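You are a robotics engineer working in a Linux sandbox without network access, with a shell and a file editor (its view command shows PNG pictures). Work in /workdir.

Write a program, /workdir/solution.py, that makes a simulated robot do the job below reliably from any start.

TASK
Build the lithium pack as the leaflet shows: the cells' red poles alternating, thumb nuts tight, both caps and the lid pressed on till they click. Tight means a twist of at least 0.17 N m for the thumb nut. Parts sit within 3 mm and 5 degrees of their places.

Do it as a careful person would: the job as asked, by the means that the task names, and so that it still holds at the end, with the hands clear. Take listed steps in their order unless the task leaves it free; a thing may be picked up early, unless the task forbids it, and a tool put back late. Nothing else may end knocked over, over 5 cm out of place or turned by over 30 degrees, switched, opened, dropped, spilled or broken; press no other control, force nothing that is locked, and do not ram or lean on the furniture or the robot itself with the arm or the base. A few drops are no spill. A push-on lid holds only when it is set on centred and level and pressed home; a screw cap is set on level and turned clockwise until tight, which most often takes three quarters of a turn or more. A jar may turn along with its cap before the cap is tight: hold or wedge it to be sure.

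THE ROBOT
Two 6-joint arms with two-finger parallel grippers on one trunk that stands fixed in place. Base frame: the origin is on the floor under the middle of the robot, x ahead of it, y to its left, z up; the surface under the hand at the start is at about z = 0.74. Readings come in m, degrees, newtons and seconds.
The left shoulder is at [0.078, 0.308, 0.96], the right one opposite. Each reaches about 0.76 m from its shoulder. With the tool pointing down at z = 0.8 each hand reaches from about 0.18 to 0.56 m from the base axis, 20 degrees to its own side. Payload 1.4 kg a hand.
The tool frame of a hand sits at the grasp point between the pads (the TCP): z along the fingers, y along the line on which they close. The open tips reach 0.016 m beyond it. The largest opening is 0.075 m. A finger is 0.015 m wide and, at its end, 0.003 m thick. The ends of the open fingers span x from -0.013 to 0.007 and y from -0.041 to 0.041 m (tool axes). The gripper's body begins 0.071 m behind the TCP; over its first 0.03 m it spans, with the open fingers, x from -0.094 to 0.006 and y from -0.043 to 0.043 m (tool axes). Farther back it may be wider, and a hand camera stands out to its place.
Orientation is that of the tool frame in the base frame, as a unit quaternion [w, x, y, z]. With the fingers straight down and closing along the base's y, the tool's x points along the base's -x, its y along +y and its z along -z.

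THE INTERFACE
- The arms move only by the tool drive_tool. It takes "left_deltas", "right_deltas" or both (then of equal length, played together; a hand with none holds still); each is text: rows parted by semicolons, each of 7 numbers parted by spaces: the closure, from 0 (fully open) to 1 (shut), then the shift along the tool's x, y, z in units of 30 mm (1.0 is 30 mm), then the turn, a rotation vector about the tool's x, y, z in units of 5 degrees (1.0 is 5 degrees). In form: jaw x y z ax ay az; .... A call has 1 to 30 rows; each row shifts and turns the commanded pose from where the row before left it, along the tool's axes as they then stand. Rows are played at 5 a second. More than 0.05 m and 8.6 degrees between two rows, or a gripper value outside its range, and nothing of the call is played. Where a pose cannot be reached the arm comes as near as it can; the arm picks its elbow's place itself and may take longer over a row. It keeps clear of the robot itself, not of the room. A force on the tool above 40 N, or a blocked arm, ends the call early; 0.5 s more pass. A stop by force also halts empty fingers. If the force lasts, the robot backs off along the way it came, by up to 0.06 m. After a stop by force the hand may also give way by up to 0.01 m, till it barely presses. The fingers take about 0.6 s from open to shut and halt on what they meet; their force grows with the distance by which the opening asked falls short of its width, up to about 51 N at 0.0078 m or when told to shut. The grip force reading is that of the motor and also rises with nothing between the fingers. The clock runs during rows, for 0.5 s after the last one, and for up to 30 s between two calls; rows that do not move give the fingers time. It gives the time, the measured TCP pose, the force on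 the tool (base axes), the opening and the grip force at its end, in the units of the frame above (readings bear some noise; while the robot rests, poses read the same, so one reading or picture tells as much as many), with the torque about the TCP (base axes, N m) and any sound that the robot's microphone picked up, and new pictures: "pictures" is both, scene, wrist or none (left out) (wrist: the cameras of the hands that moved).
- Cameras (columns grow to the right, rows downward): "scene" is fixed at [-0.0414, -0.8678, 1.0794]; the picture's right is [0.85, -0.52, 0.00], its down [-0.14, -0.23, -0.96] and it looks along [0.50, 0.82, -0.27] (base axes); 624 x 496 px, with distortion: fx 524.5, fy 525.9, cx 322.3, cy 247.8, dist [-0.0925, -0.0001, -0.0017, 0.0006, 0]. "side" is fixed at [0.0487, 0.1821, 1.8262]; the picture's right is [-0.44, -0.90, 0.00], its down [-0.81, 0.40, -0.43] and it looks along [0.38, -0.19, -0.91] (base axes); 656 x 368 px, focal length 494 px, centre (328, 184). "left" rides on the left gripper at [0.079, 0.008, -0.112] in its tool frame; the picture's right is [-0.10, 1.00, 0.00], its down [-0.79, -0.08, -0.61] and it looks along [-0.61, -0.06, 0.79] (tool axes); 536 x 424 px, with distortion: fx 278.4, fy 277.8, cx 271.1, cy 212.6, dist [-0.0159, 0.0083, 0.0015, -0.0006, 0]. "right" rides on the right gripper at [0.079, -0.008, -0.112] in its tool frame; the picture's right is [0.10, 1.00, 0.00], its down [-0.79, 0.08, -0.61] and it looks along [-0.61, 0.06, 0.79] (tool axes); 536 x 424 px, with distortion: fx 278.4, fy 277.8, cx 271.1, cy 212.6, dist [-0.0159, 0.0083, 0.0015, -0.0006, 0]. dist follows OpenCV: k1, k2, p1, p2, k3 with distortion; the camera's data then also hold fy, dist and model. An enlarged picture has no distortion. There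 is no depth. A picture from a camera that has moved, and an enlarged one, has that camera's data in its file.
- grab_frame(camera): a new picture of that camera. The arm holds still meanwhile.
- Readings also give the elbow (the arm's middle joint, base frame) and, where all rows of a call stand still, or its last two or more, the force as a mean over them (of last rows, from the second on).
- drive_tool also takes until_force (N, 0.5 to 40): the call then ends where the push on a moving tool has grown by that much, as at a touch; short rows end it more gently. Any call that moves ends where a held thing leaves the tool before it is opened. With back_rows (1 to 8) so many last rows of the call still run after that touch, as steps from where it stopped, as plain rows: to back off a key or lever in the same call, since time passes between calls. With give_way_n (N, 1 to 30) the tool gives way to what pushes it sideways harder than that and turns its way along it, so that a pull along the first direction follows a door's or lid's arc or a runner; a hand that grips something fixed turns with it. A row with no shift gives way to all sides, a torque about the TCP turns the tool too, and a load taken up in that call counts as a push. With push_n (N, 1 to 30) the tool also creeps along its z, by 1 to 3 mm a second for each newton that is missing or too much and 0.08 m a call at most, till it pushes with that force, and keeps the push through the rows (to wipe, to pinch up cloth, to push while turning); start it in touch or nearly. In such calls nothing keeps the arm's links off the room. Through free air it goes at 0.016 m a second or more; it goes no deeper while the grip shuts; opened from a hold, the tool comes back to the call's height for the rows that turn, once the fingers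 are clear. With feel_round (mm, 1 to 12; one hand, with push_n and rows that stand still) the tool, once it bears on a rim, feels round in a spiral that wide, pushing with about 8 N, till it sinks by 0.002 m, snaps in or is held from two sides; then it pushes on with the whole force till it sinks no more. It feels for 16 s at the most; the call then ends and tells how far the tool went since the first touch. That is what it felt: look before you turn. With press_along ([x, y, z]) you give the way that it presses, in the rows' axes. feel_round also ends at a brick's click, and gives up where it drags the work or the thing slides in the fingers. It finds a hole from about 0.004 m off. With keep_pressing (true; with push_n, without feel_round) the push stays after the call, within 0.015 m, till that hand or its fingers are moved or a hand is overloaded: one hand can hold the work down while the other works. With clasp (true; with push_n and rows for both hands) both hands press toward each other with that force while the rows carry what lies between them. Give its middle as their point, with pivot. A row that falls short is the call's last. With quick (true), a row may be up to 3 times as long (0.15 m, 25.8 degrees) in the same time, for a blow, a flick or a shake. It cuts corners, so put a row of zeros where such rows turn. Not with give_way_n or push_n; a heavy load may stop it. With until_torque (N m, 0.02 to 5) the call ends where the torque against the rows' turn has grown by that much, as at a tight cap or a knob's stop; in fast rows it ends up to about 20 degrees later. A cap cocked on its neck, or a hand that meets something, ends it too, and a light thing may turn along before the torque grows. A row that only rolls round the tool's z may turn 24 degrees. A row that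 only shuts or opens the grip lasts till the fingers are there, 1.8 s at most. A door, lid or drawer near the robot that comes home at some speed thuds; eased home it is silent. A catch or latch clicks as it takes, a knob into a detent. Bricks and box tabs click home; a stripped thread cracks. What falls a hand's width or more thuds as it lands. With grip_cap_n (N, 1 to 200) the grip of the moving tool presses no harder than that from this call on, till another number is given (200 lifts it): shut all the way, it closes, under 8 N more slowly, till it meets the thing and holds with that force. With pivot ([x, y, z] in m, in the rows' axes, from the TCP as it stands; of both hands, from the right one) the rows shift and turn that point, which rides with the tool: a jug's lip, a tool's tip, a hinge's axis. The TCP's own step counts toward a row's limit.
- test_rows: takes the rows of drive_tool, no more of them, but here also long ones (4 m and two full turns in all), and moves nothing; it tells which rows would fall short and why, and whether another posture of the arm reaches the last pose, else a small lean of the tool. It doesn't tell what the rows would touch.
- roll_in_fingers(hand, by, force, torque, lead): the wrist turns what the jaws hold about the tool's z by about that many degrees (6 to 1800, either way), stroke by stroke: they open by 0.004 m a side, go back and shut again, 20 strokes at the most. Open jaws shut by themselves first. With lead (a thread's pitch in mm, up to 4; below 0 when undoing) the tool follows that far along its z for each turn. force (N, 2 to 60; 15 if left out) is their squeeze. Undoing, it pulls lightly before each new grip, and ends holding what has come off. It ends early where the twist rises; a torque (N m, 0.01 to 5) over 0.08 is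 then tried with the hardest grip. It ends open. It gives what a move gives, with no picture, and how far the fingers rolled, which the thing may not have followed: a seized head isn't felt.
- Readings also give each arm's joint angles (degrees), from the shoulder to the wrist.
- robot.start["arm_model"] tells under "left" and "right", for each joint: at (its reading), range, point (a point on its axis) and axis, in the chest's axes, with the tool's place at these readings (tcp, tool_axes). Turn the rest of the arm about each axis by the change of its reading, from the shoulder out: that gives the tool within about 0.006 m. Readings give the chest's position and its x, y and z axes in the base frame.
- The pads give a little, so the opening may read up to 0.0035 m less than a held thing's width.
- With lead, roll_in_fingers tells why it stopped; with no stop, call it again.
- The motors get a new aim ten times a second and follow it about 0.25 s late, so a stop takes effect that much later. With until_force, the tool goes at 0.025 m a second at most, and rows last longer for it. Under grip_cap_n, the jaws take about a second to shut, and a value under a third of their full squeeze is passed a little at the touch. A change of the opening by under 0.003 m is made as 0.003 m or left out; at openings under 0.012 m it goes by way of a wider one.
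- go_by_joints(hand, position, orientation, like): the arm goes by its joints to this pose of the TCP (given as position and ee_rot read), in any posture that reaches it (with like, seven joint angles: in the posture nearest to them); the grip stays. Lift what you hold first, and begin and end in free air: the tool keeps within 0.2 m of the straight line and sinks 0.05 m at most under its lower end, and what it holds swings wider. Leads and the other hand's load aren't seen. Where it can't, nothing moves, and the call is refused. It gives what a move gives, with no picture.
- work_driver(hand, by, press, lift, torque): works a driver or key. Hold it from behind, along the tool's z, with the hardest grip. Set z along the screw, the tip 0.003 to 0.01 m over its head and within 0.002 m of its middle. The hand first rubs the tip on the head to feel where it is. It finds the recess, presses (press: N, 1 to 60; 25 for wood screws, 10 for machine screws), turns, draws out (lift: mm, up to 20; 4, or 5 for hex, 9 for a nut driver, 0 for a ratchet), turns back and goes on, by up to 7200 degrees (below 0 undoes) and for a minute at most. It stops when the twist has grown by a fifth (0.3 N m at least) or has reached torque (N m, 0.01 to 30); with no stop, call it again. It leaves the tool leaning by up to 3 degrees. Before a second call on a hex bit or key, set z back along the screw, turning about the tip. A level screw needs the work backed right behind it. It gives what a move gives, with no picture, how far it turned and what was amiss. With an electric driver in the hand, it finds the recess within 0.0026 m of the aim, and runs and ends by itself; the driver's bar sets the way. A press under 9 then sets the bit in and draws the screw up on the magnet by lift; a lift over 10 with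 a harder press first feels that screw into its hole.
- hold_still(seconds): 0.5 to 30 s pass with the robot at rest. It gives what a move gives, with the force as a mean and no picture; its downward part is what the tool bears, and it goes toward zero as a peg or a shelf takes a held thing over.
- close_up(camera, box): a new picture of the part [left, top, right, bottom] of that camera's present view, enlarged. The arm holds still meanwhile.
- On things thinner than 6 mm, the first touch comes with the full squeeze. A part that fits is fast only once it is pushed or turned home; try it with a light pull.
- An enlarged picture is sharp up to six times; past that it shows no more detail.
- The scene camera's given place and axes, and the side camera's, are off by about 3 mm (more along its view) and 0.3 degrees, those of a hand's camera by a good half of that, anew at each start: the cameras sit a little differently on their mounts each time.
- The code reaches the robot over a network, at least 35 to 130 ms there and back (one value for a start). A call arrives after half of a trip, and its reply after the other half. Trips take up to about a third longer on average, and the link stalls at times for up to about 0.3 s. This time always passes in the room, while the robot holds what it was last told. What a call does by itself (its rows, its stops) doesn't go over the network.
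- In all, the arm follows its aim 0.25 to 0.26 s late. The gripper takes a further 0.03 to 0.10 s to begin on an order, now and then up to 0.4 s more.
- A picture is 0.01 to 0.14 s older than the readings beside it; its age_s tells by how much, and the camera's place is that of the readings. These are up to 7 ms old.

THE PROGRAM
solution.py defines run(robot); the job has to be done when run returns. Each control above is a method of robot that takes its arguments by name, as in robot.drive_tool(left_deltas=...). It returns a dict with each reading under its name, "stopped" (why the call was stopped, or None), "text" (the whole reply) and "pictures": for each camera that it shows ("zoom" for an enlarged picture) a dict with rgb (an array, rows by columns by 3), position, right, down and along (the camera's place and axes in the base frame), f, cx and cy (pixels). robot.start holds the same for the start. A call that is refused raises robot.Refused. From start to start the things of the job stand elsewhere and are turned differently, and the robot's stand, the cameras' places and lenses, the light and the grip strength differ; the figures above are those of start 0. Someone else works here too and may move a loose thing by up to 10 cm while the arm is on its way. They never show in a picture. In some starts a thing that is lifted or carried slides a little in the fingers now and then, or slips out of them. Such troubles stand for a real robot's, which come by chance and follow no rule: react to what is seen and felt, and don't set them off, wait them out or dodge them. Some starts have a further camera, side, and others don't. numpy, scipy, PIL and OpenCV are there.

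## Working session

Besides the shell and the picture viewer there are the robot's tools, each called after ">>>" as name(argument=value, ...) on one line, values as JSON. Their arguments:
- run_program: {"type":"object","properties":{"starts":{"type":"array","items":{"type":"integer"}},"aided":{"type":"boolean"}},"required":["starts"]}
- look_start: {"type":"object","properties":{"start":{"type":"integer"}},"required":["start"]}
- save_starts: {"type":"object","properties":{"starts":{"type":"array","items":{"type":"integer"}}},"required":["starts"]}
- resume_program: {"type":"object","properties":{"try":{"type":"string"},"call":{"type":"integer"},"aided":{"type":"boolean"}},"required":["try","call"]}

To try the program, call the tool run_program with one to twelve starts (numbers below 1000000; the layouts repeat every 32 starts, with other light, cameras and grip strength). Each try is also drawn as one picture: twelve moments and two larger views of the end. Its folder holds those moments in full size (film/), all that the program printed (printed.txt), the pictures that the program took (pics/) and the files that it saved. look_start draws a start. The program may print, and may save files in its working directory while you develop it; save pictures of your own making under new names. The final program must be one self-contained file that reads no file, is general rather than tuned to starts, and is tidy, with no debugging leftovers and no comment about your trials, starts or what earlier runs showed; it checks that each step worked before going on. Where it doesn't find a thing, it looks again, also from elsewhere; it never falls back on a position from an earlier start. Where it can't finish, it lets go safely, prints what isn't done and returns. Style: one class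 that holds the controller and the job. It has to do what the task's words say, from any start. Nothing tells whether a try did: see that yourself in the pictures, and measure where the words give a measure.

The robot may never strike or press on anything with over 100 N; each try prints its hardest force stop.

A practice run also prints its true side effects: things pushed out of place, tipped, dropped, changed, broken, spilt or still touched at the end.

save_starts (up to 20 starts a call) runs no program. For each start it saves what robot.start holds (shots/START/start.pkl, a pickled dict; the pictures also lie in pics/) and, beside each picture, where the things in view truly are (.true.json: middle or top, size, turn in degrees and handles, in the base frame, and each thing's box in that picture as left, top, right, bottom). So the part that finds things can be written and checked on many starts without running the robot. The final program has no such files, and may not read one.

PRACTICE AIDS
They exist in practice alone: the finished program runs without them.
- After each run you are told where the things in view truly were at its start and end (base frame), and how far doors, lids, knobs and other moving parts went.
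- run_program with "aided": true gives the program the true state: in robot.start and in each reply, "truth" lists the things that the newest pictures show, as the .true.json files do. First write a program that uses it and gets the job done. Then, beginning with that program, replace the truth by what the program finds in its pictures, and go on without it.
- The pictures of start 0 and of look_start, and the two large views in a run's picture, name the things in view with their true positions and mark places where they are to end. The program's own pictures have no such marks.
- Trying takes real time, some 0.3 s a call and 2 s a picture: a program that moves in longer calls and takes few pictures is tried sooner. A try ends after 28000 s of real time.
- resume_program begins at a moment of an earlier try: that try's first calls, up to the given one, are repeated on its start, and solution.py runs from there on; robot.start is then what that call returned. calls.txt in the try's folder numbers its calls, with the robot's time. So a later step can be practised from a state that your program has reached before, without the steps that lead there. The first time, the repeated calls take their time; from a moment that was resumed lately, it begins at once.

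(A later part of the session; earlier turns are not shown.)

```bash
cd /workdir && ls && wc -l src/*.py && cat src/10_head.py src/20_colour.py src/30_shapes.py
```

```text
__pycache__
chaos.py
dev.py
dev_solution.py
devrun.py
e1.py
e2.py
e3.py
e4.py
ed.py
ev.py
kin.py
lab
lg.sh
make.sh
mont.py
off.py
pack.py
pack_v1.py
pics
runs
shots
sl.sh
solution.py
src
src_v1
src_v2
st.py
start0
t1.py
t10.py
t11.py
t12.py
t13.py
t14.py
t2.py
t20.py
t21.py
t22.py
t23.py
t3.py
t30.py
t31.py
t32.py
t33.py
t34.py
t35.py
t36.py
t37.py
t38.py
t39.py
t4.py
t40.py
t41.py
t42.py
t43.py
t44.py
t45.py
t46.py
t47.py
t48.py
t49.py
t5.py
t6.py
t7.py
t8.py
t9.py
tmp
top.py
   136 src/10_head.py
    41 src/20_colour.py
   176 src/30_shapes.py
    94 src/35_job.py
   122 src/40_picture.py
   491 src/60_class.py
   174 src/70_motion.py
   192 src/75_plan.py
   372 src/80_job.py
     3 src/90_run.py
  1801 total
"""Builds the lithium pack of the leaflet, guided by the two hand cameras.

Every part has a solid model that is fitted to the edges in the pictures.  One Kalman
filter holds the parts' poses together with the arms' errors (joint offsets, sag, camera
mounts), so each picture tells both where the parts are and where the hand truly is.
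The job is a list of transfers: choose a hand and a grasp, look, pick, line up, set down, check.
"""
from itertools import product
from operator import attrgetter
from types import SimpleNamespace as Record

import cv2
import numpy as np
from numpy.linalg import inv, norm, solve
from scipy.spatial.transform import Rotation

MM, DEG = 0.001, np.pi / 180
TABLE = 0.74
X, Y, Z = np.eye(3)


# ---------------------------------------------------------------- rigid motions

def rigid(shift=(0, 0, 0), turn=(0, 0, 0)):
    """4x4 poses from shifts and rotation vectors."""
    shift, turn = np.broadcast_arrays(np.asarray(shift, float), np.asarray(turn, float))
    pose = np.zeros(shift.shape[:-1] + (4, 4))
    pose[..., :3, :3] = Rotation.from_rotvec(turn.reshape(-1, 3).copy()).as_matrix().reshape(shift.shape + (3,))
    pose[..., :3, 3], pose[..., 3, 3] = shift, 1
    return pose


def motion(step):
    return rigid(step[..., :3], step[..., 3:])


def twist(pose):
    """Shift and rotation vector of a pose; the inverse of motion()."""
    return np.r_[pose[:3, 3], Rotation.from_matrix(pose[:3, :3]).as_rotvec()]


def adjoint(pose):
    """Carries a small motion from a pose's own axes over to its parent's."""
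    axes = pose[:3, :3]
    return np.block([[axes, np.cross(pose[:3, 3], axes.T).T], [0 * axes, axes]])


def apply(pose, points):
    return points @ np.swapaxes(pose[..., :3, :3], -1, -2) + pose[..., None, :3, 3]


def planar(x, y, z=0.0, yaw=0.0):
    return rigid(np.stack(np.broadcast_arrays(x, y, z), -1), np.multiply.outer(yaw, Z))


def heading(pose):
    return np.arctan2(pose[..., 1, 0], pose[..., 0, 0])


def raised(pose, height):
    return rigid(height * Z) @ pose


def blend(first, last, shares):
    """Poses on the straight way between two."""
    return first @ motion(np.multiply.outer(shares, twist(inv(first) @ last)))


def scatter(*sigmas):
    """A covariance from six standard deviations, in mm and degrees."""
    return np.diag(np.square(np.array(sigmas) * np.repeat([MM, DEG], 3)))


def own_axes(pose, spread):
    """Turns a covariance from the room's axes to those of a pose."""
    axes = np.kron(np.eye(2), pose[:3, :3])
    return axes.T @ spread @ axes


# ---------------------------------------------------------------- the arm

DOWN = rigid(turn=np.pi * Y)
LINKS = [((0, 0, 0), Z), ((0.02, 0, 0), Y), ((0, 0, 0.264), Y), ((0.245, 0, 0.06), Y),
         ((0, 0, -0.074), X), ((0, 0, 0), Z)]
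AXES = np.array([axis for _, axis in LINKS])
FLANGE = DOWN @ rigid((0.044, 0, 0.1663))
LIMITS = np.array([[-140, -80, -62, -178, -80, -118], [140, 118, 85, -2, 80, 118]]) * DEG
FARTHEST_AIMS = np.array([[-143, -83, -70, -178, -83, -117.7], [143, 118, 88, -2, 83, 117.7]]) * DEG
STIFFNESS = np.array([80, 75, 70, 15, 11, 11])


def chain(base, joints):
    """The frames of the six joints and, last, of the tool."""
    frames = [rigid(base)]
    for k, (shift, axis) in enumerate(LINKS):
        frames.append(frames[-1] @ rigid(shift, joints[..., k, None] * axis))
    return np.stack(frames[1:] + [frames[-1] @ FLANGE], -3)


def joints_for(base, pose):
    """Joint angles for a tool pose; they leave LIMITS where it is out of reach."""
    wrist = pose @ inv(FLANGE)
    x, y, z = np.moveaxis(wrist[..., :3, 3] - base, -1, 0)
    swing = np.arctan2(y, x)
    ahead = np.cos(swing)[..., None] * wrist[..., 0, :3] + np.sin(swing)[..., None] * wrist[..., 1, :3]
    aside = np.cos(swing)[..., None] * wrist[..., 1, :3] - np.sin(swing)[..., None] * wrist[..., 0, :3]
    pitch = np.arctan2(ahead[..., 2], wrist[..., 2, 2])
    upper, fore, drop = norm(LINKS[2][0]), norm(LINKS[3][0]), norm(LINKS[4][0])
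    out, up = np.hypot(x, y) - LINKS[1][0][0] + drop * np.sin(pitch), z + drop * np.cos(pitch)
    span = np.hypot(out, up)
    shoulder = np.arctan2(out, up) - np.arccos(np.clip((upper**2 + span**2 - fore**2) / (2 * upper * span), -1, 1))
    elbow = (np.arccos(np.clip((span**2 - upper**2 - fore**2) / (2 * upper * fore), -1, 1))
             - np.arctan2(LINKS[3][0][0], LINKS[3][0][2]))
    return np.stack([swing, shoulder, elbow, pitch - shoulder - elbow, -np.arcsin(np.clip(aside[..., 2], -1, 1)),
                     np.arctan2(aside[..., 0], aside[..., 1])], -1)


def leeway(joints):
    """How far the nearest joint is from its end."""
    return np.minimum(joints - LIMITS[0], LIMITS[1] - joints).min(-1)


def torques(frames, point, weight):
    """What a weight at a point puts on each joint."""
    axes = (frames[..., :6, :3, :3] @ AXES[..., None])[..., 0]
    return -weight * np.cross(axes, point[..., None, :] - frames[..., :6, :3, 3])[..., 2]


def own_torques(frames):
    """What the arm's own weight puts on each joint."""
    at = frames[..., :3, 3]
    lumps = [((at[..., 1, :] + at[..., 2, :]) / 2, 8.8, 1), ((at[..., 2, :] + at[..., 3, :]) / 2, 6.9, 2),
             (at[..., 4, :] + 0.04 * frames[..., 4, :3, 0], 4.9, 3), (at[..., 5, :] - 0.065 * frames[..., 5, :3, 2], 8.8, 5)]
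    return sum(torques(frames, point, weight) * (np.arange(6) <= last) for point, weight, last in lumps)


# ---------------------------------------------------------------- colours

# Paints as mixtures over (log red/green, log blue/green, log brightness), relative to the table: mean, spread.
COLOURS = {
    "table": [(0.00, 0.00, 0.00, 0.022, 0.03, 0.19), (0.04, -0.04, -0.32, 0.025, 0.035, 0.23)],
    "blue": [(-0.06, 0.21, -0.08, 0.04, 0.045, 0.2), (-0.18, 0.37, -0.17, 0.06, 0.06, 0.26), (-0.37, 0.53, -0.19, 0.08, 0.07, 0.26)],
    "red": [(0.35, 0.11, 0.08, 0.12, 0.035, 0.16), (0.85, 0.12, -0.05, 0.2, 0.05, 0.18), (0.70, 0.00, -0.53, 0.16, 0.05, 0.2)],
    "dark": [(0.02, 0.01, -1.25, 0.03, 0.05, 0.26), (-0.02, 0.12, -0.86, 0.03, 0.045, 0.27), (-0.02, 0.13, -0.45, 0.03, 0.04, 0.2)],
    "yellow": [(0.17, -0.55, -0.29, 0.05, 0.08, 0.23), (0.15, -0.38, -0.35, 0.035, 0.07, 0.23), (0.03, -0.31, 0.05, 0.035, 0.08, 0.19)],
    "brown": [(0.36, -0.20, -0.28, 0.06, 0.035, 0.27), (0.47, -0.25, -0.54, 0.06, 0.04, 0.2), (0.20, -0.16, -0.25, 0.04, 0.045, 0.3)],
    "orange": [(0.62, -0.47, -0.19, 0.05, 0.06, 0.28), (0.53, -0.39, 0.04, 0.05, 0.07, 0.18)],
    "white": [(-0.04, 0.10, 0.25, 0.022, 0.03, 0.17), (0.00, 0.09, -0.12, 0.03, 0.03, 0.22)],
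    "green": [(-0.18, 0.02, -0.61, 0.05, 0.06, 0.28), (-0.59, 0.02, -0.41, 0.14, 0.04, 0.2), (-0.44, -0.04, -0.81, 0.15, 0.04, 0.18)],
}
PAINTS = list(COLOURS)
LEVELS, DIMMEST, BRIGHTEST = 64, np.log(0.08), np.log(2.4)


def colour_table():
    """For each quantised colour, how well each paint explains it (0 to 1)."""
    level = DIMMEST + (np.arange(LEVELS, dtype=np.float32) + 0.5) / LEVELS * (BRIGHTEST - DIMMEST)
    red, green, blue = (axis.ravel() for axis in np.meshgrid(level, level, level, indexing="ij"))
    features = np.c_[red - green, blue - green, np.maximum(np.maximum(red, green), blue)].astype(np.float32)
    odds = np.zeros((len(features), len(PAINTS)), np.float32)
    for k, paint in enumerate(PAINTS):
        for mean, spread in np.float32(COLOURS[paint]).reshape(-1, 2, 3):
            odds[:, k] += (1 + np.square((features - mean) / spread).sum(1) / 5) ** -4 / spread.prod()
    return (odds / (odds.max(1, keepdims=True) + 1)) ** 0.7


LIKENESS = colour_table()


def shades(rgb, table_colour):
    """Each pixel's row in LIKENESS."""
    level = np.log(np.arange(256)[:, None] / table_colour + np.exp(DIMMEST))
    level = np.clip((level - DIMMEST) / (BRIGHTEST - DIMMEST) * LEVELS, 0, LEVELS - 1).astype(np.int32)
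    smooth = cv2.GaussianBlur(rgb, (0, 0), 0.7)
    return (level[smooth[..., 0], 0] * LEVELS + level[smooth[..., 1], 1]) * LEVELS + level[smooth[..., 2], 2]


# ---------------------------------------------------------------- shapes (mm; origin under the middle)

def prism(low, high, paint):
    """A convex solid between two polygons: corners, face planes, and edges with their two faces."""
    corners, n = np.vstack([low, high]) * MM, len(low)
    i, j = np.arange(n), np.roll(np.arange(n), -1)
    normals = np.vstack([np.cross(corners[j + n] - corners[i], corners[i + n] - corners[j]),
                         np.cross(corners[i], corners[j]).sum(0), np.cross(corners[i + n], corners[j + n]).sum(0)])
    middles = np.vstack([(corners[i] + corners[j] + corners[i + n] + corners[j + n]) / 4, corners[0], corners[n]])
    normals *= (np.sign(((middles - corners.mean(0)) * normals).sum(1)) / norm(normals, axis=1))[:, None]
    edges = np.vstack([np.c_[i, j, i, 0 * i + n], np.c_[i + n, j + n, i, 0 * i + n + 1], np.c_[j, j + n, j, i]])
    facets = np.vstack([np.c_[i, j, j + n, i], np.c_[i, j + n, i + n, i], np.c_[0 * i, i, j, 0 * i + n],
                        np.c_[0 * i + n, i + n, j + n, 0 * i + n + 1]])
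    return Record(corners=corners, normals=normals, offsets=(middles * normals).sum(1), edges=edges,
                  facets=facets, paint=PAINTS.index(paint))


def rectangle(x0, x1, y0, y1, z):
    return np.array([(x0, y0, z), (x1, y0, z), (x1, y1, z), (x0, y1, z)])


def block(dx, dy, z0, z1, paint, x=0, y=0, taper=0):
    return prism(*(rectangle(x - dx / 2 + t, x + dx / 2 - t, y - dy / 2 + t, y + dy / 2 - t, z)
                   for z, t in ((z0, 0), (z1, taper))), paint)


def drum(width, z0, z1, paint, x=0, y=0, taper=0, sides=24):
    angle = np.arange(sides) * 2 * np.pi / sides
    return prism(*(np.c_[x + r * np.cos(angle), y + r * np.sin(angle), 0 * angle + z]
                   for z, r in ((z0, width / 2), (z1, width / 2 - taper))), paint)


def assemble(solids):
    """Joins solids into one shape, so that all its corners and edges are handled at once."""
    first = np.cumsum([0] + [len(s.corners) for s in solids])
    faces = np.cumsum([0] + [len(s.normals) for s in solids])
    return Record(solids=solids, first=first[:-1], corners=np.vstack([s.corners for s in solids]),
                  normals=np.vstack([s.normals for s in solids]), offsets=np.concatenate([s.offsets for s in solids]),
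                  edges=np.vstack([s.edges + [c, c, f, f] for s, c, f in zip(solids, first, faces)]))


def skin(solids, count=90):
    """Points spread over the outer surface, as rows of place, normal, area and paint."""
    dice, rows = np.random.default_rng(0), []
    for paint in {s.paint for s in solids}:
        mine = [s for s in solids if s.paint == paint]
        facets = np.vstack([s.corners[s.facets[:, :3]] for s in mine])
        normals = np.vstack([s.normals[s.facets[:, 3]] for s in mine])
        areas = norm(np.cross(facets[:, 1] - facets[:, 0], facets[:, 2] - facets[:, 0]), axis=1) / 2
        tries = 20 * count
        pick = dice.choice(len(areas), tries, p=areas / areas.sum())
        points = (dice.dirichlet(np.ones(3), tries)[..., None] * facets[pick]).sum(1)
        off = points + 0.6 * MM * normals[pick]
        outer = np.flatnonzero(~np.any([(off @ s.normals.T < s.offsets).all(1) for s in solids], 0))
        area = areas.sum() * len(outer) / tries
        kept = outer[:int(np.clip(area / 1e-4, count / 3, 3 * count)) if len(solids) > 3 else 2 * count]
        rows.append(np.c_[points[kept], normals[pick[kept]], np.full((len(kept), 2), [area / len(kept), paint])])
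    return np.vstack(rows)


def case_solids():
    solids = [block(188, 90, 4, 5, "dark")]
    for side in (-1, 1):
        for dx, dy, x, y in ((195.2, 4, 0, side * 46.6), (4, 89.2, side * 95.6, 0)):
            solids += [block(dx, dy, 1.2, 67, "dark", x, y), block(dx, dy, 67, 68, "dark", x, y, taper=1)]
        solids += [block(203, 3.9, 54, 57.5, "dark", 0, side * 50.55), block(3.9, 97.2, 54, 57.5, "dark", side * 99.55)]
        for x in BAYS:
            solids += [block(37, 4.1, 3, 66.7, "dark", x, side * 42.55), block(37, 4.1, 66.7, 68, "dark", x, side * 42.55, 1.3)]
    for k, x in enumerate(BAYS):
        solids += [block(30, 0.5, 17.7, 45.7, ("red", "dark")[k % 2], x, -48.85), block(16.6, 0.1, 29.7, 33.7, "white", x, -49.15)]
        solids += [block(4, 0.1, 23.4, 40, "white", x, -49.16)] * (k % 2 == 0)
    return solids


def cell_solids():
    solids = [block(36, 80, 1.5, 100, "blue"), block(32, 75.6, 100, 100.5, "white")]
    for side, paint in ((-1, "red"), (1, "dark")):
        solids += [block(29.6, 26.7, 100.5, 102.5, paint, 0, side * 24.5), drum(17, 102.5, 105, "white", 0, side * 25),
                   drum(6, 105, 115, "white", 0, side * 25, sides=12)]
    return solids


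def cap_solids(paint):
    return [drum(22, 0.8, 18.5, paint), drum(22, 18.5, 21, paint, taper=1), drum(20, 21, 22, paint, taper=2.5)]


def gripper_solids(opening):
    """The fingers and the part of the body that the hand camera sees."""
    half, solids = opening / MM / 2, []
    for side in (-1, 1):
        cuts = [rectangle(back, front, side * (half + inner), side * (half + outer), z) for back, front, inner, outer, z in
                ((-7, 5.2, 0.4, 3.25, 15.65), (-30.7, 5.7, 1.15, 7.5, -11), (-73.7, 6, 4.9, 26.6, -58))]
        solids += [prism(cuts[0], cuts[1], "dark"), prism(cuts[1], cuts[2], "dark")]
    return solids + [block(106, max(2 * half + 52, 96), -125, -57, "dark", -45)]


BAYS = (-75, -25, 25, 75)
SOLIDS = {
    "case": case_solids(),
    "cell": cell_solids(),
    "rack": [block(168, 100, 0.5, 8, "brown")] + [block(6, 96, 8, 20, "brown", x + dx) for x in (-55, 0, 55) for dx in (-10, 10)],
    "lid": [block(79.4, 14.4, 87.3, 111, "green")],
    "spacer": [block(12, 88, 0, 62, "yellow")] + [block(8, 5.7, 62, 62.05, "dark", 0, y) for y in range(-36, 37, 9)],
    "bar": [block(72.4, 20.3, 0.5, 2, "brown"), block(17, 20.5, 2, 12.5, "orange"), block(17, 20.5, 12.5, 14, "orange", taper=1.5)]
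    + [drum(7, 2, 2.05, "table", x, sides=16) for x in (-25, 25)],
    "nut": [drum(15, 1, 13, "yellow"), drum(21.5, 13, 24, "yellow")],
    "red cap": cap_solids("red"),
    "black cap": cap_solids("dark"),
    "body": [block(330, 900, 785, 836, "dark")],
}
# How a kind is first spotted: its telling paint, the place of that patch and the patch's radius.
SIGNS = {"case": ("dark", (0, 0, 40), 50), "cell": ("red", (0, -24.5, 102.5), 14), "rack": ("yellow", (0, 0, 50), 50),
         "lid": ("green", (0, 0, 100), 22), "spacer": ("yellow", (0, 0, 35), 30), "bar": ("orange", (0, 0, 10), 10),
         "nut": ("yellow", (0, 0, 16), 11), "red cap": ("red", (0, 0, 12), 11), "black cap": ("dark", (0, 0, 12), 11)}
LOST_SIGNS = SIGNS | {"cell": ("blue", (0, 0, 50), 40)}
# What stands in the way of a hand: boxes of length, width, foot, top, x and y.
BOXES = {
    "case": [(203, 12, 0, 68, 0, y) for y in (-46.5, 46.5)] + [(8, 105, 0, 68, x, 0) for x in (-97.5, 97.5)],
    "cell": [(36, 80, 0, 104, 0, 0)] + [(6, 6, 104, 115, 0, y) for y in (-25, 25)],
    "rack": [(168, 100, 0, 20, 0, 0)],
    "lid": [(205, 107, 0, 87, 0, 0), (80, 14, 87, 111, 0, 0)],
    "spacer": [(12, 88, 0, 62, 0, 0)],
    "bar": [(72, 20, 0, 2, 0, 0), (17, 20, 2, 14, 0, 0)],
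    "nut": [(20, 20, 0, 24, 0, 0)],
    "red cap": [(20, 20, 0, 22, 0, 0)],
    "black cap": [(20, 20, 0, 22, 0, 0)],
    "pack": [(203, 105, 0, 68, 0, 0), (186, 80, 68, 135, 0, 0)],
    "body": [(340, 920, 530, 856, 0, 0), (120, 120, 700, 1700, 0, 0)] + [(120, 120, 800, 1400, 60, y) for y in (-300, 300)],
}
# How high a fallen part lies on other things.
DECKS = {"rack": 10, "cell": 105, "lid": 87}
ROUND = ("nut", "red cap", "black cap")
SMALL = ROUND + ("bar",)
TOPPLING = SMALL + ("spacer", "cell")


def hand_balls(opening):
    """The hand as balls in the tool frame, like the camera's SIGHT: rows of centre and radius."""
    half, balls = opening / MM / 2, []
    for z, back, thick in ((14, -7, 3.5), (8, -12, 4), (0, -19, 5), (-10, -28, 7), (-22, -39, 12), (-36, -52, 17), (-52, -68, 24)):
        for x in np.linspace(6 - thick / 2, back + thick / 2, 3 if z > -5 else 4):
            balls += [(x, side * (half + thick / 2), z, thick / 2) for side in (-1, 1)]
    wide = max(half + 12, 32)
    balls += [(x, y, -80, 16) for x in (-80, -55, -30, -8) for y in np.linspace(-wide, wide, 4)]
    balls += [(-44, 0, z, 36) for z in (-115, -150, -185)] + [(x, 0, -125, 8) for x in (10, 30, 50, 70)] + [(90, 0, -122, 20)]
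    return np.array(balls) * MM


CORE = np.array([[0, 0, 0.011, 0]])
SIGHT = np.linspace((0.079, 0, -0.112, 0.004), (0.012, 0, -0.002, 0.004), 12)


def box_points(boxes):
    """A held thing as points along the edges of its boxes."""
    points = []
    for dx, dy, z0, z1, x, y in boxes:
        steps = [np.linspace(a, b, int((b - a) / 25) + 2) for a, b in ((x - dx / 2, x + dx / 2), (y - dy / 2, y + dy / 2), (z0, z1))]
        points += [p for p in product(*steps) if sum(v in (s[0], s[-1]) for v, s in zip(p, steps)) >= 2]
    return np.array(points) * MM


BOUNDS = {kind: np.percentile(box_points(boxes), (0, 100), 0) for kind, boxes in BOXES.items()}


def footprint(kind, poses):
    """The middle and the half edges of the box round a kind, seen from above."""
    low, high = BOUNDS[kind]
    return apply(poses, (low + high)[None] / 2)[..., 0, :2], poses[..., :2, :3] * (high - low) / 2


def apart(kind, poses, other_kind, other_pose):
    """The gap between two footprints; about zero where they overlap."""
    (middle, edges), (other_middle, other_edges) = footprint(kind, poses), footprint(other_kind, other_pose)
    ways = np.concatenate(np.broadcast_arrays(poses[..., :2, :3], other_pose[:2, :3]), -1)
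    edges = np.concatenate(np.broadcast_arrays(edges, other_edges), -1)
    return (abs((middle - other_middle)[..., None, :] @ ways)[..., 0, :] - abs(np.swapaxes(edges, -1, -2) @ ways).sum(-2)).max(-1)
```

```bash
cd /workdir && cat src/35_job.py src/40_picture.py
```

```text
# ---------------------------------------------------------------- the pack, and how its parts are gripped

STOCK = {"case": 1, "rack": 1, "cell": 4, "lid": 1, "spacer": 3, "bar": 3, "nut": 6, "red cap": 1, "black cap": 1}
FLOOR, STUD_SPAN = 5, 61
STUDS = np.array([[0, -25, 105], [0, 25, 105]]) * MM
# The leaflet's steps: kind, and x, y, z (mm) and yaw in the case.  The marks are on its -y wall, with + at the -x end.
LEAFLET = ([("spacer", x, 0, FLOOR, 0) for x in (-50, 0, 50)]
           + [("cell", x, 0, FLOOR, yaw) for x, yaw in ((-75, 0), (25, 0), (-25, 180), (75, 180))]
           + [("bar", x, y, FLOOR + 105, 0) for x, y in ((-50, 25), (0, -25), (50, 25))]
           + [("nut", x, y, FLOOR + 107, 0) for x, y in ((-75, 25), (-25, 25), (-25, -25), (25, -25), (25, 25), (75, 25))]
           + [("red cap", -75, -25, FLOOR + 105, 0), ("black cap", 75, -25, FLOOR + 105, 0), ("lid", 0, 0, 57.5, 0)])


def toppled(kind, turn):
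    """The pose of a kind that has turned over and lies on the origin."""
    corners = apply(rigid(turn=turn * DEG), assemble(SOLIDS[kind]).corners)
    low, high = corners.min(0), corners.max(0)
    return rigid(-np.r_[(low + high)[:2] / 2, low[2]], turn * DEG)


def resting(sides, tip, bite, tilts, rest=np.eye(4)):
    """One way for a kind to rest, with grasps on its sides (yaw, width, cost, x, y) at the fingertips' height and bite."""
    grasps = []
    for (yaw, width, cost, x, y), tilt in product(sides, np.array(tilts) * DEG):
        height = tip + bite / 2 * np.cos(tilt) + max(5 * np.sin(tilt), -7 * np.sin(tilt))
        pose = inv(rest) @ planar(x * MM, y * MM, height * MM, yaw * DEG) @ rigid(turn=-tilt * Y) @ DOWN @ rigid((bite / 2 - 16) * MM * Z)
        grasps.append((pose, width * MM, cost))
    return Record(rest=rest, grasps=grasps, bite=bite * MM, middle=rigid((tip + bite / 2) * MM * Z))


def grip(turns, upright, *fallen, gap=5, entry=0, rise=0, weight=0.0, skews=((0, 0),)):
    """How a kind is handled.  A grasp that suits two of its rests turns it from one to the other.

    It looks the same in so many turns.  The fingers open by gap on each side.  Its seat takes it from entry
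    above, and it clears the pack at rise.  Where it is hard to reach, the closing fingers may skew and lean it."""
    poses, widths, costs = map(np.array, zip(*(grasp for way in (upright, *fallen) for grasp in way.grasps)))
    rests = {way.rest.tobytes(): way.rest for way in (upright, *fallen)}
    return Record(poses=poses, widths=widths, costs=costs, rests=np.array(list(rests.values())), hinged=widths == STUD_SPAN * MM,
                  turns=planar(0, 0, 0, np.arange(turns) * 2 * np.pi / turns), bite=upright.bite, gap=gap * MM,
                  entry=entry * MM, rise=max(entry + 10, rise) * MM, weight=weight,
                  skews=[upright.middle @ rigid(turn=skew * DEG * Z) @ rigid(turn=lean * DEG * Y) @ inv(upright.middle) for skew, lean in skews])


def opening_for(kind, width, skew=np.eye(4)):
    """How far the fingers open for a grasp."""
    return min(WIDEST, width + 2 * GRIPS[kind].gap + abs(twist(skew)[3:]) @ [0, 0.034, 0.063])


def round_grip(kind, width, length, tip, bite, middle, entry):
    sides, lying = [(0, width, 0, 0, 0)], toppled(kind, 90 * Y)
    return grip(24, resting(sides, tip, bite, ROLLING),
                resting([(yaw, width, 0, middle, 0) for yaw in (0, 180)], (width - bite) / 2, bite, (0, 25), lying),
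                resting([(yaw, length, 1, 0, 0) for yaw in (90, -90)], 4, 13, (0,), lying),
                resting(sides, bite - 6.5, bite, (-40, 45), toppled(kind, 180 * Y)), entry=entry)


def fallen_cell():
    """A cell on its edge is gripped as usual.  Lying flat it is too wide for the fingers, which hinge it up by its studs."""
    for flip in planar(0, 0, 0, np.array([0, np.pi])):
        on_edge, flat = toppled("cell", 90 * X) @ flip, toppled("cell", 90 * Y) @ flip
        yield resting([(yaw, 36, 1, 0, 0) for yaw in (90, -90)], 53, 27, (0, 25), on_edge)
        yield resting([(0, STUD_SPAN, 0, 56.5, 0)], 9, 12, (0, -20, -35), flat)
        yield resting([(180, STUD_SPAN, 0, 57.5, 0)], 8, 12, (48,), flat)


def lies_flat(poses):
    return abs(poses[..., 2, 0]) > 0.7


WIDEST, LIFT, RELAY = 0.075, 0.012, 5
TILTS = (-20, 0, 10, 20, 30, 40, 50)
ROLLING = TILTS + (-45, -40, 45)
GRIPS = {
    "case": grip(2, resting([(yaw, 8, 0, 97.5, 0) for yaw in (90, -90)] + [(yaw, 12, 1, x, 46.5) for yaw in (0, 180) for x in (-25, 25)],
                            48, 20, (0, 15, 30)), gap=8),
    "spacer": grip(2, resting([(90, 12, 0, 0, 0)], 42, 20, ROLLING),
                   resting([(yaw, 62, 0, 0, 0) for yaw in (90, -90)], 2, 9, (-45, -40, 0, 25, 45, 50), toppled("spacer", 90 * Y)),
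                   resting([], 68, 20, (), toppled("spacer", 90 * X)), gap=7, entry=64),
    "cell": grip(1, resting([(yaw, 36, abs(y) / 5, 0, y) for yaw in (90, -90) for y in (0, -22, 22)], 73, 27, ROLLING), *fallen_cell(),
                 gap=4, entry=64, rise=120, weight=5.7, skews=list(product((0, 20, -20), (0, 10, -10, 20, -20)))),
    "bar": grip(2, resting([(90, 17, 0, 0, 0), (0, 20.5, 2.5, 0, 0)], 3.5, 10, ROLLING),
                resting([(yaw, 13.5, 0, 0, 0) for yaw in (0, 180)], 5, 12, (0, 20, 40), toppled("bar", 90 * X)),
                entry=10, skews=[(skew, 0) for skew in (0, 20, -20)]),
    "nut": round_grip("nut", 21.5, 23.5, 15, 9, 6, entry=8),
    "red cap": round_grip("red cap", 22, 22, 8, 14, -1, entry=10),
    "black cap": round_grip("black cap", 22, 22, 8, 14, -1, entry=10),
    "lid": grip(2, resting([(0, 14.4, 0, 0, 0)], 90, 21, TILTS[1:] + (60,)), gap=7, entry=11, rise=85, weight=1.5,
                skews=[(skew, 0) for skew in (0, 20, -20, 35, -35, 50, -50)]),
}
CLICKING, TIGHT, HOVER = ("red cap", "black cap", "lid"), 0.22, 0.006
ROUND_ABOUT = [radius * MM * np.array([np.cos(2.4 * k), np.sin(2.4 * k), 0])
               for k, radius in enumerate((0, 0, 1.2, 1.2, 1.2, 2, 2, 2, 2.6, 2.6))]
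ON_NUT = raised(GRIPS["nut"].poses[TILTS.index(0)], 1.5 * MM)

# ---------------------------------------------------------------- pictures

def project(lens, points):
    return points[..., :2] / np.maximum(points[..., 2:], 1e-3) * lens[:2] + lens[2:]


def pick(image, pixels):
    """An image's values at the nearest pixels, and which of them lie inside it."""
    column, row = np.moveaxis(np.rint(np.clip(pixels, -9, 9999)).astype(np.int32), -1, 0)
    height, width = image.shape[:2]
    inside = (column >= 0) & (column < width) & (row >= 0) & (row < height)
    return image[np.clip(row, 0, height - 1), np.clip(column, 0, width - 1)], inside


def render(lens, window, items, scale=1):
    """Casts rays at (shape, pose) items: owner, paint and inverse depth of each pixel of a window."""
    lens, (low, high) = lens * scale, np.ceil(np.multiply(window, scale)).astype(int)
    size = tuple(high - low)[::-1]
    scene = Record(low=low, scale=scale, owner=np.full(size, -1, np.int8), paint=np.zeros(size, np.int8), near=np.zeros(size, np.float32))
    columns, rows = (((np.arange(low[k], high[k]) - lens[2 + k]) / lens[k]).astype(np.float32) for k in (0, 1))
    for number, (shape, pose) in enumerate(items):
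        pixels = np.clip(project(lens, apply(pose, shape.corners)) - low, -1, 9999)
        starts = np.maximum(np.minimum.reduceat(pixels, shape.first).astype(int), 0)
        ends = np.minimum(np.maximum.reduceat(pixels, shape.first).astype(int) + 1, high - low)
        for k in np.flatnonzero((ends > starts).all(1)):
            solid, (x0, y0), (x1, y1) = shape.solids[k], starts[k], ends[k]
            normals = solid.normals @ pose[:3, :3].T
            offsets = solid.offsets + normals @ pose[:3, 3] + 1e-9
            slopes = (normals / offsets[:, None]).astype(np.float32)[..., None, None]
            near = slopes[:, 0] * columns[x0:x1] + (slopes[:, 1] * rows[y0:y1, None] + slopes[:, 2])
            enter, leave = near[offsets < 0].min(0, initial=1e3), near[offsets > 0].max(0, initial=0)
            box = np.s_[y0:y1, x0:x1]
            hit = (enter >= leave) & (enter > scene.near[box])
            scene.near[box][hit], scene.owner[box][hit], scene.paint[box][hit] = enter[hit], number, solid.paint
    return scene


def outline(view, shape, pose, scene, blocked, reach):
    """Points on a shape's visible edges, with their normals in the picture and the paints on both sides.

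    The shape is the scene's first item.  A point is sharp where the paint changes across it."""
    facing = shape.normals @ inv(pose)[:3, 3] > shape.offsets
    left, right = facing[shape.edges[:, 2]], facing[shape.edges[:, 3]]
    crease = (shape.normals[shape.edges[:, 2]] * shape.normals[shape.edges[:, 3]]).sum(1) < 0.85
    edges = shape.edges[(left != right) | (left & crease)]
    pixels = project(view.lens, apply(pose, shape.corners))
    along = pixels[edges[:, 1]] - pixels[edges[:, 0]]
    length = norm(along, axis=1) + 1e-9
    counts = np.clip(np.rint(length / 5), 1, 100).astype(int) * (length > 1)
    which = np.repeat(np.arange(len(edges)), counts)
    share = ((np.arange(len(which)) - np.repeat(np.cumsum(counts) - counts, counts) + 0.5) / counts[which])[:, None]
    points = shape.corners[edges[which, 0]] * (1 - share) + shape.corners[edges[which, 1]] * share
    normals = along[which, ::-1] * [-1, 1] / length[which, None]
    seen = apply(pose, points)
    pixels = project(view.lens, seen)[:, None]
    across = (pixels + SIDES[:, None] * max(1, reach / 8) * normals[:, None]) * scene.scale - scene.low
    beside = pixels * scene.scale - scene.low + [[-1.1], [1.1]] * normals[:, None]
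    paints, inside = pick(scene.paint, across)
    sharp = np.ptp(pick(scene.paint, beside)[0], axis=1) > 0
    keep = (inside.all(1) & (pick(scene.owner, beside)[0] == 0).any(1) & (sharp | (np.ptp(paints[:, 2:6], axis=1) == 0))
            & (pick(scene.near, beside)[0].min(1) * (seen[:, 2] * (1 - 1.5 / scene.scale / view.lens[0]) - 0.4 * MM) < 1)
            & ~pick(blocked, pixels + [[-reach - 1], [0], [reach + 1]] * normals[:, None])[0].any(1))
    return Record(points=points[keep], normals=normals[keep], paints=paints[keep], sharp=sharp[keep])


SIDES = np.array([-4.3, -3.3, -2.3, -1.3, 1.3, 2.3, 3.3, 4.3])
NEARNESS = np.array([0.15, 0.25, 0.3, 0.3])


def find_edges(view, marks, pose, reach):
    """Where the picture's edge lies along each normal (pixels), and whether one was found.

    The paints choose the edge, and the steepest change of colour near it gives its exact place."""
    pixels, normals = project(view.lens, apply(pose, marks.points))[:, None], marks.normals[:, None]
    step = max(1, reach / 8)
    half = int(np.ceil(reach / step))
    profile = pick(view.shades, pixels + np.arange(-half - 4, half + 5)[:, None] * step * normals)[0]
    profile = profile[:, np.arange(2 * half + 1)[:, None] + np.rint(SIDES).astype(int) + 4]
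    likeness = LIKENESS[profile, marks.paints[:, None]]
    inner = np.maximum(marks.paints[:, 3], marks.paints[:, 4])[:, None, None]
    likeness = np.where(marks.paints[:, None] == 0, (likeness + 1 - LIKENESS[profile, inner]) / 2, likeness)
    merit = (likeness[..., :4] @ NEARNESS) * (likeness[..., 4:] @ NEARNESS[::-1]) * (1 - np.linspace(-0.5, 0.5, 2 * half + 1)**2)
    chosen = marks.sharp & (merit.max(1) > 0.25)
    found, shift = chosen | (reach < 4), chosen * (merit.argmax(1) - half) * step
    fine = np.arange(-4, 4.1, 0.5)
    line = pixels + (shift[:, None] + fine * step)[..., None] * normals
    colours = sum(cv2.remap(view.rgb, (line + side * normals[..., ::-1] * [1, -1]).astype(np.float32), None,
                            cv2.INTER_LINEAR, borderMode=cv2.BORDER_REPLICATE) for side in (-1.5, -0.5, 0.5, 1.5)) / 4
    slope, fine = norm(colours[:, 2:] - colours[:, :-2], axis=2), fine[1:-1]
    row, peak = np.arange(len(slope)), (slope * np.exp(-fine**2 / 12))[:, 1:-1].argmax(1) + 1
    for _ in range(2):
        peak = np.clip(peak + np.sign(slope[row, peak + 1] - slope[row, peak - 1]).astype(int)
                       * (slope[row, peak] < np.maximum(slope[row, peak + 1], slope[row, peak - 1])), 1, len(fine) - 2)
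    before, top, after = slope[row, peak - 1], slope[row, peak], slope[row, peak + 1]
    found &= (top >= before) & (top >= after) & (top > np.where(marks.sharp, 9, 4))
    shift = shift + step * (fine[peak] + 0.25 * (before - after) / np.minimum(before - 2 * top + after, -1e-6))
    return shift + (pixels * normals).sum((1, 2)), found


def agreement(view, points, poses, blocked):
    """How many pixels a thing explains at each pose, less those it contradicts, and how many it covers."""
    seen = apply(poses, points[:, :3])
    eyes = -(poses[..., None, :3, 3] @ poses[..., :3, :3])[..., 0, :]
    facing = np.maximum(eyes @ points[:, 3:6].T - (points[:, :3] * points[:, 3:6]).sum(1), 0)
    shade, inside = pick(np.where(blocked, -1, view.shades), project(view.lens, seen))
    area = facing * points[:, 6] * view.lens[0]**2 / np.maximum(seen[..., 2], 0.03)**3
    covered = area * (inside & (shade >= 0))
    return (covered * (LIKENESS[shade, points[:, 7].astype(int)] - 0.4)).sum(-1), covered.sum(-1), area.sum(-1)


def best_step(merit, spread, count=500):
    """The small motion of most merit, by ever narrower random sampling within a covariance."""
    dice = np.random.default_rng(0)
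    values, vectors = np.linalg.eigh(spread)
    basis, best = vectors * np.sqrt(np.maximum(values, 0)), np.zeros((1, 6))
    for width in (1, 0.35, 0.15, 0.07, 0.03):
        tries = np.vstack([best, best[dice.integers(len(best), size=count)] + width * dice.normal(size=(count, 6))])
        scores = merit(tries @ basis.T)
        best, count = tries[np.argsort(-scores + 0.004 * abs(scores) * np.square(tries).sum(1))[:12]], 160
    return basis @ best[0]
```

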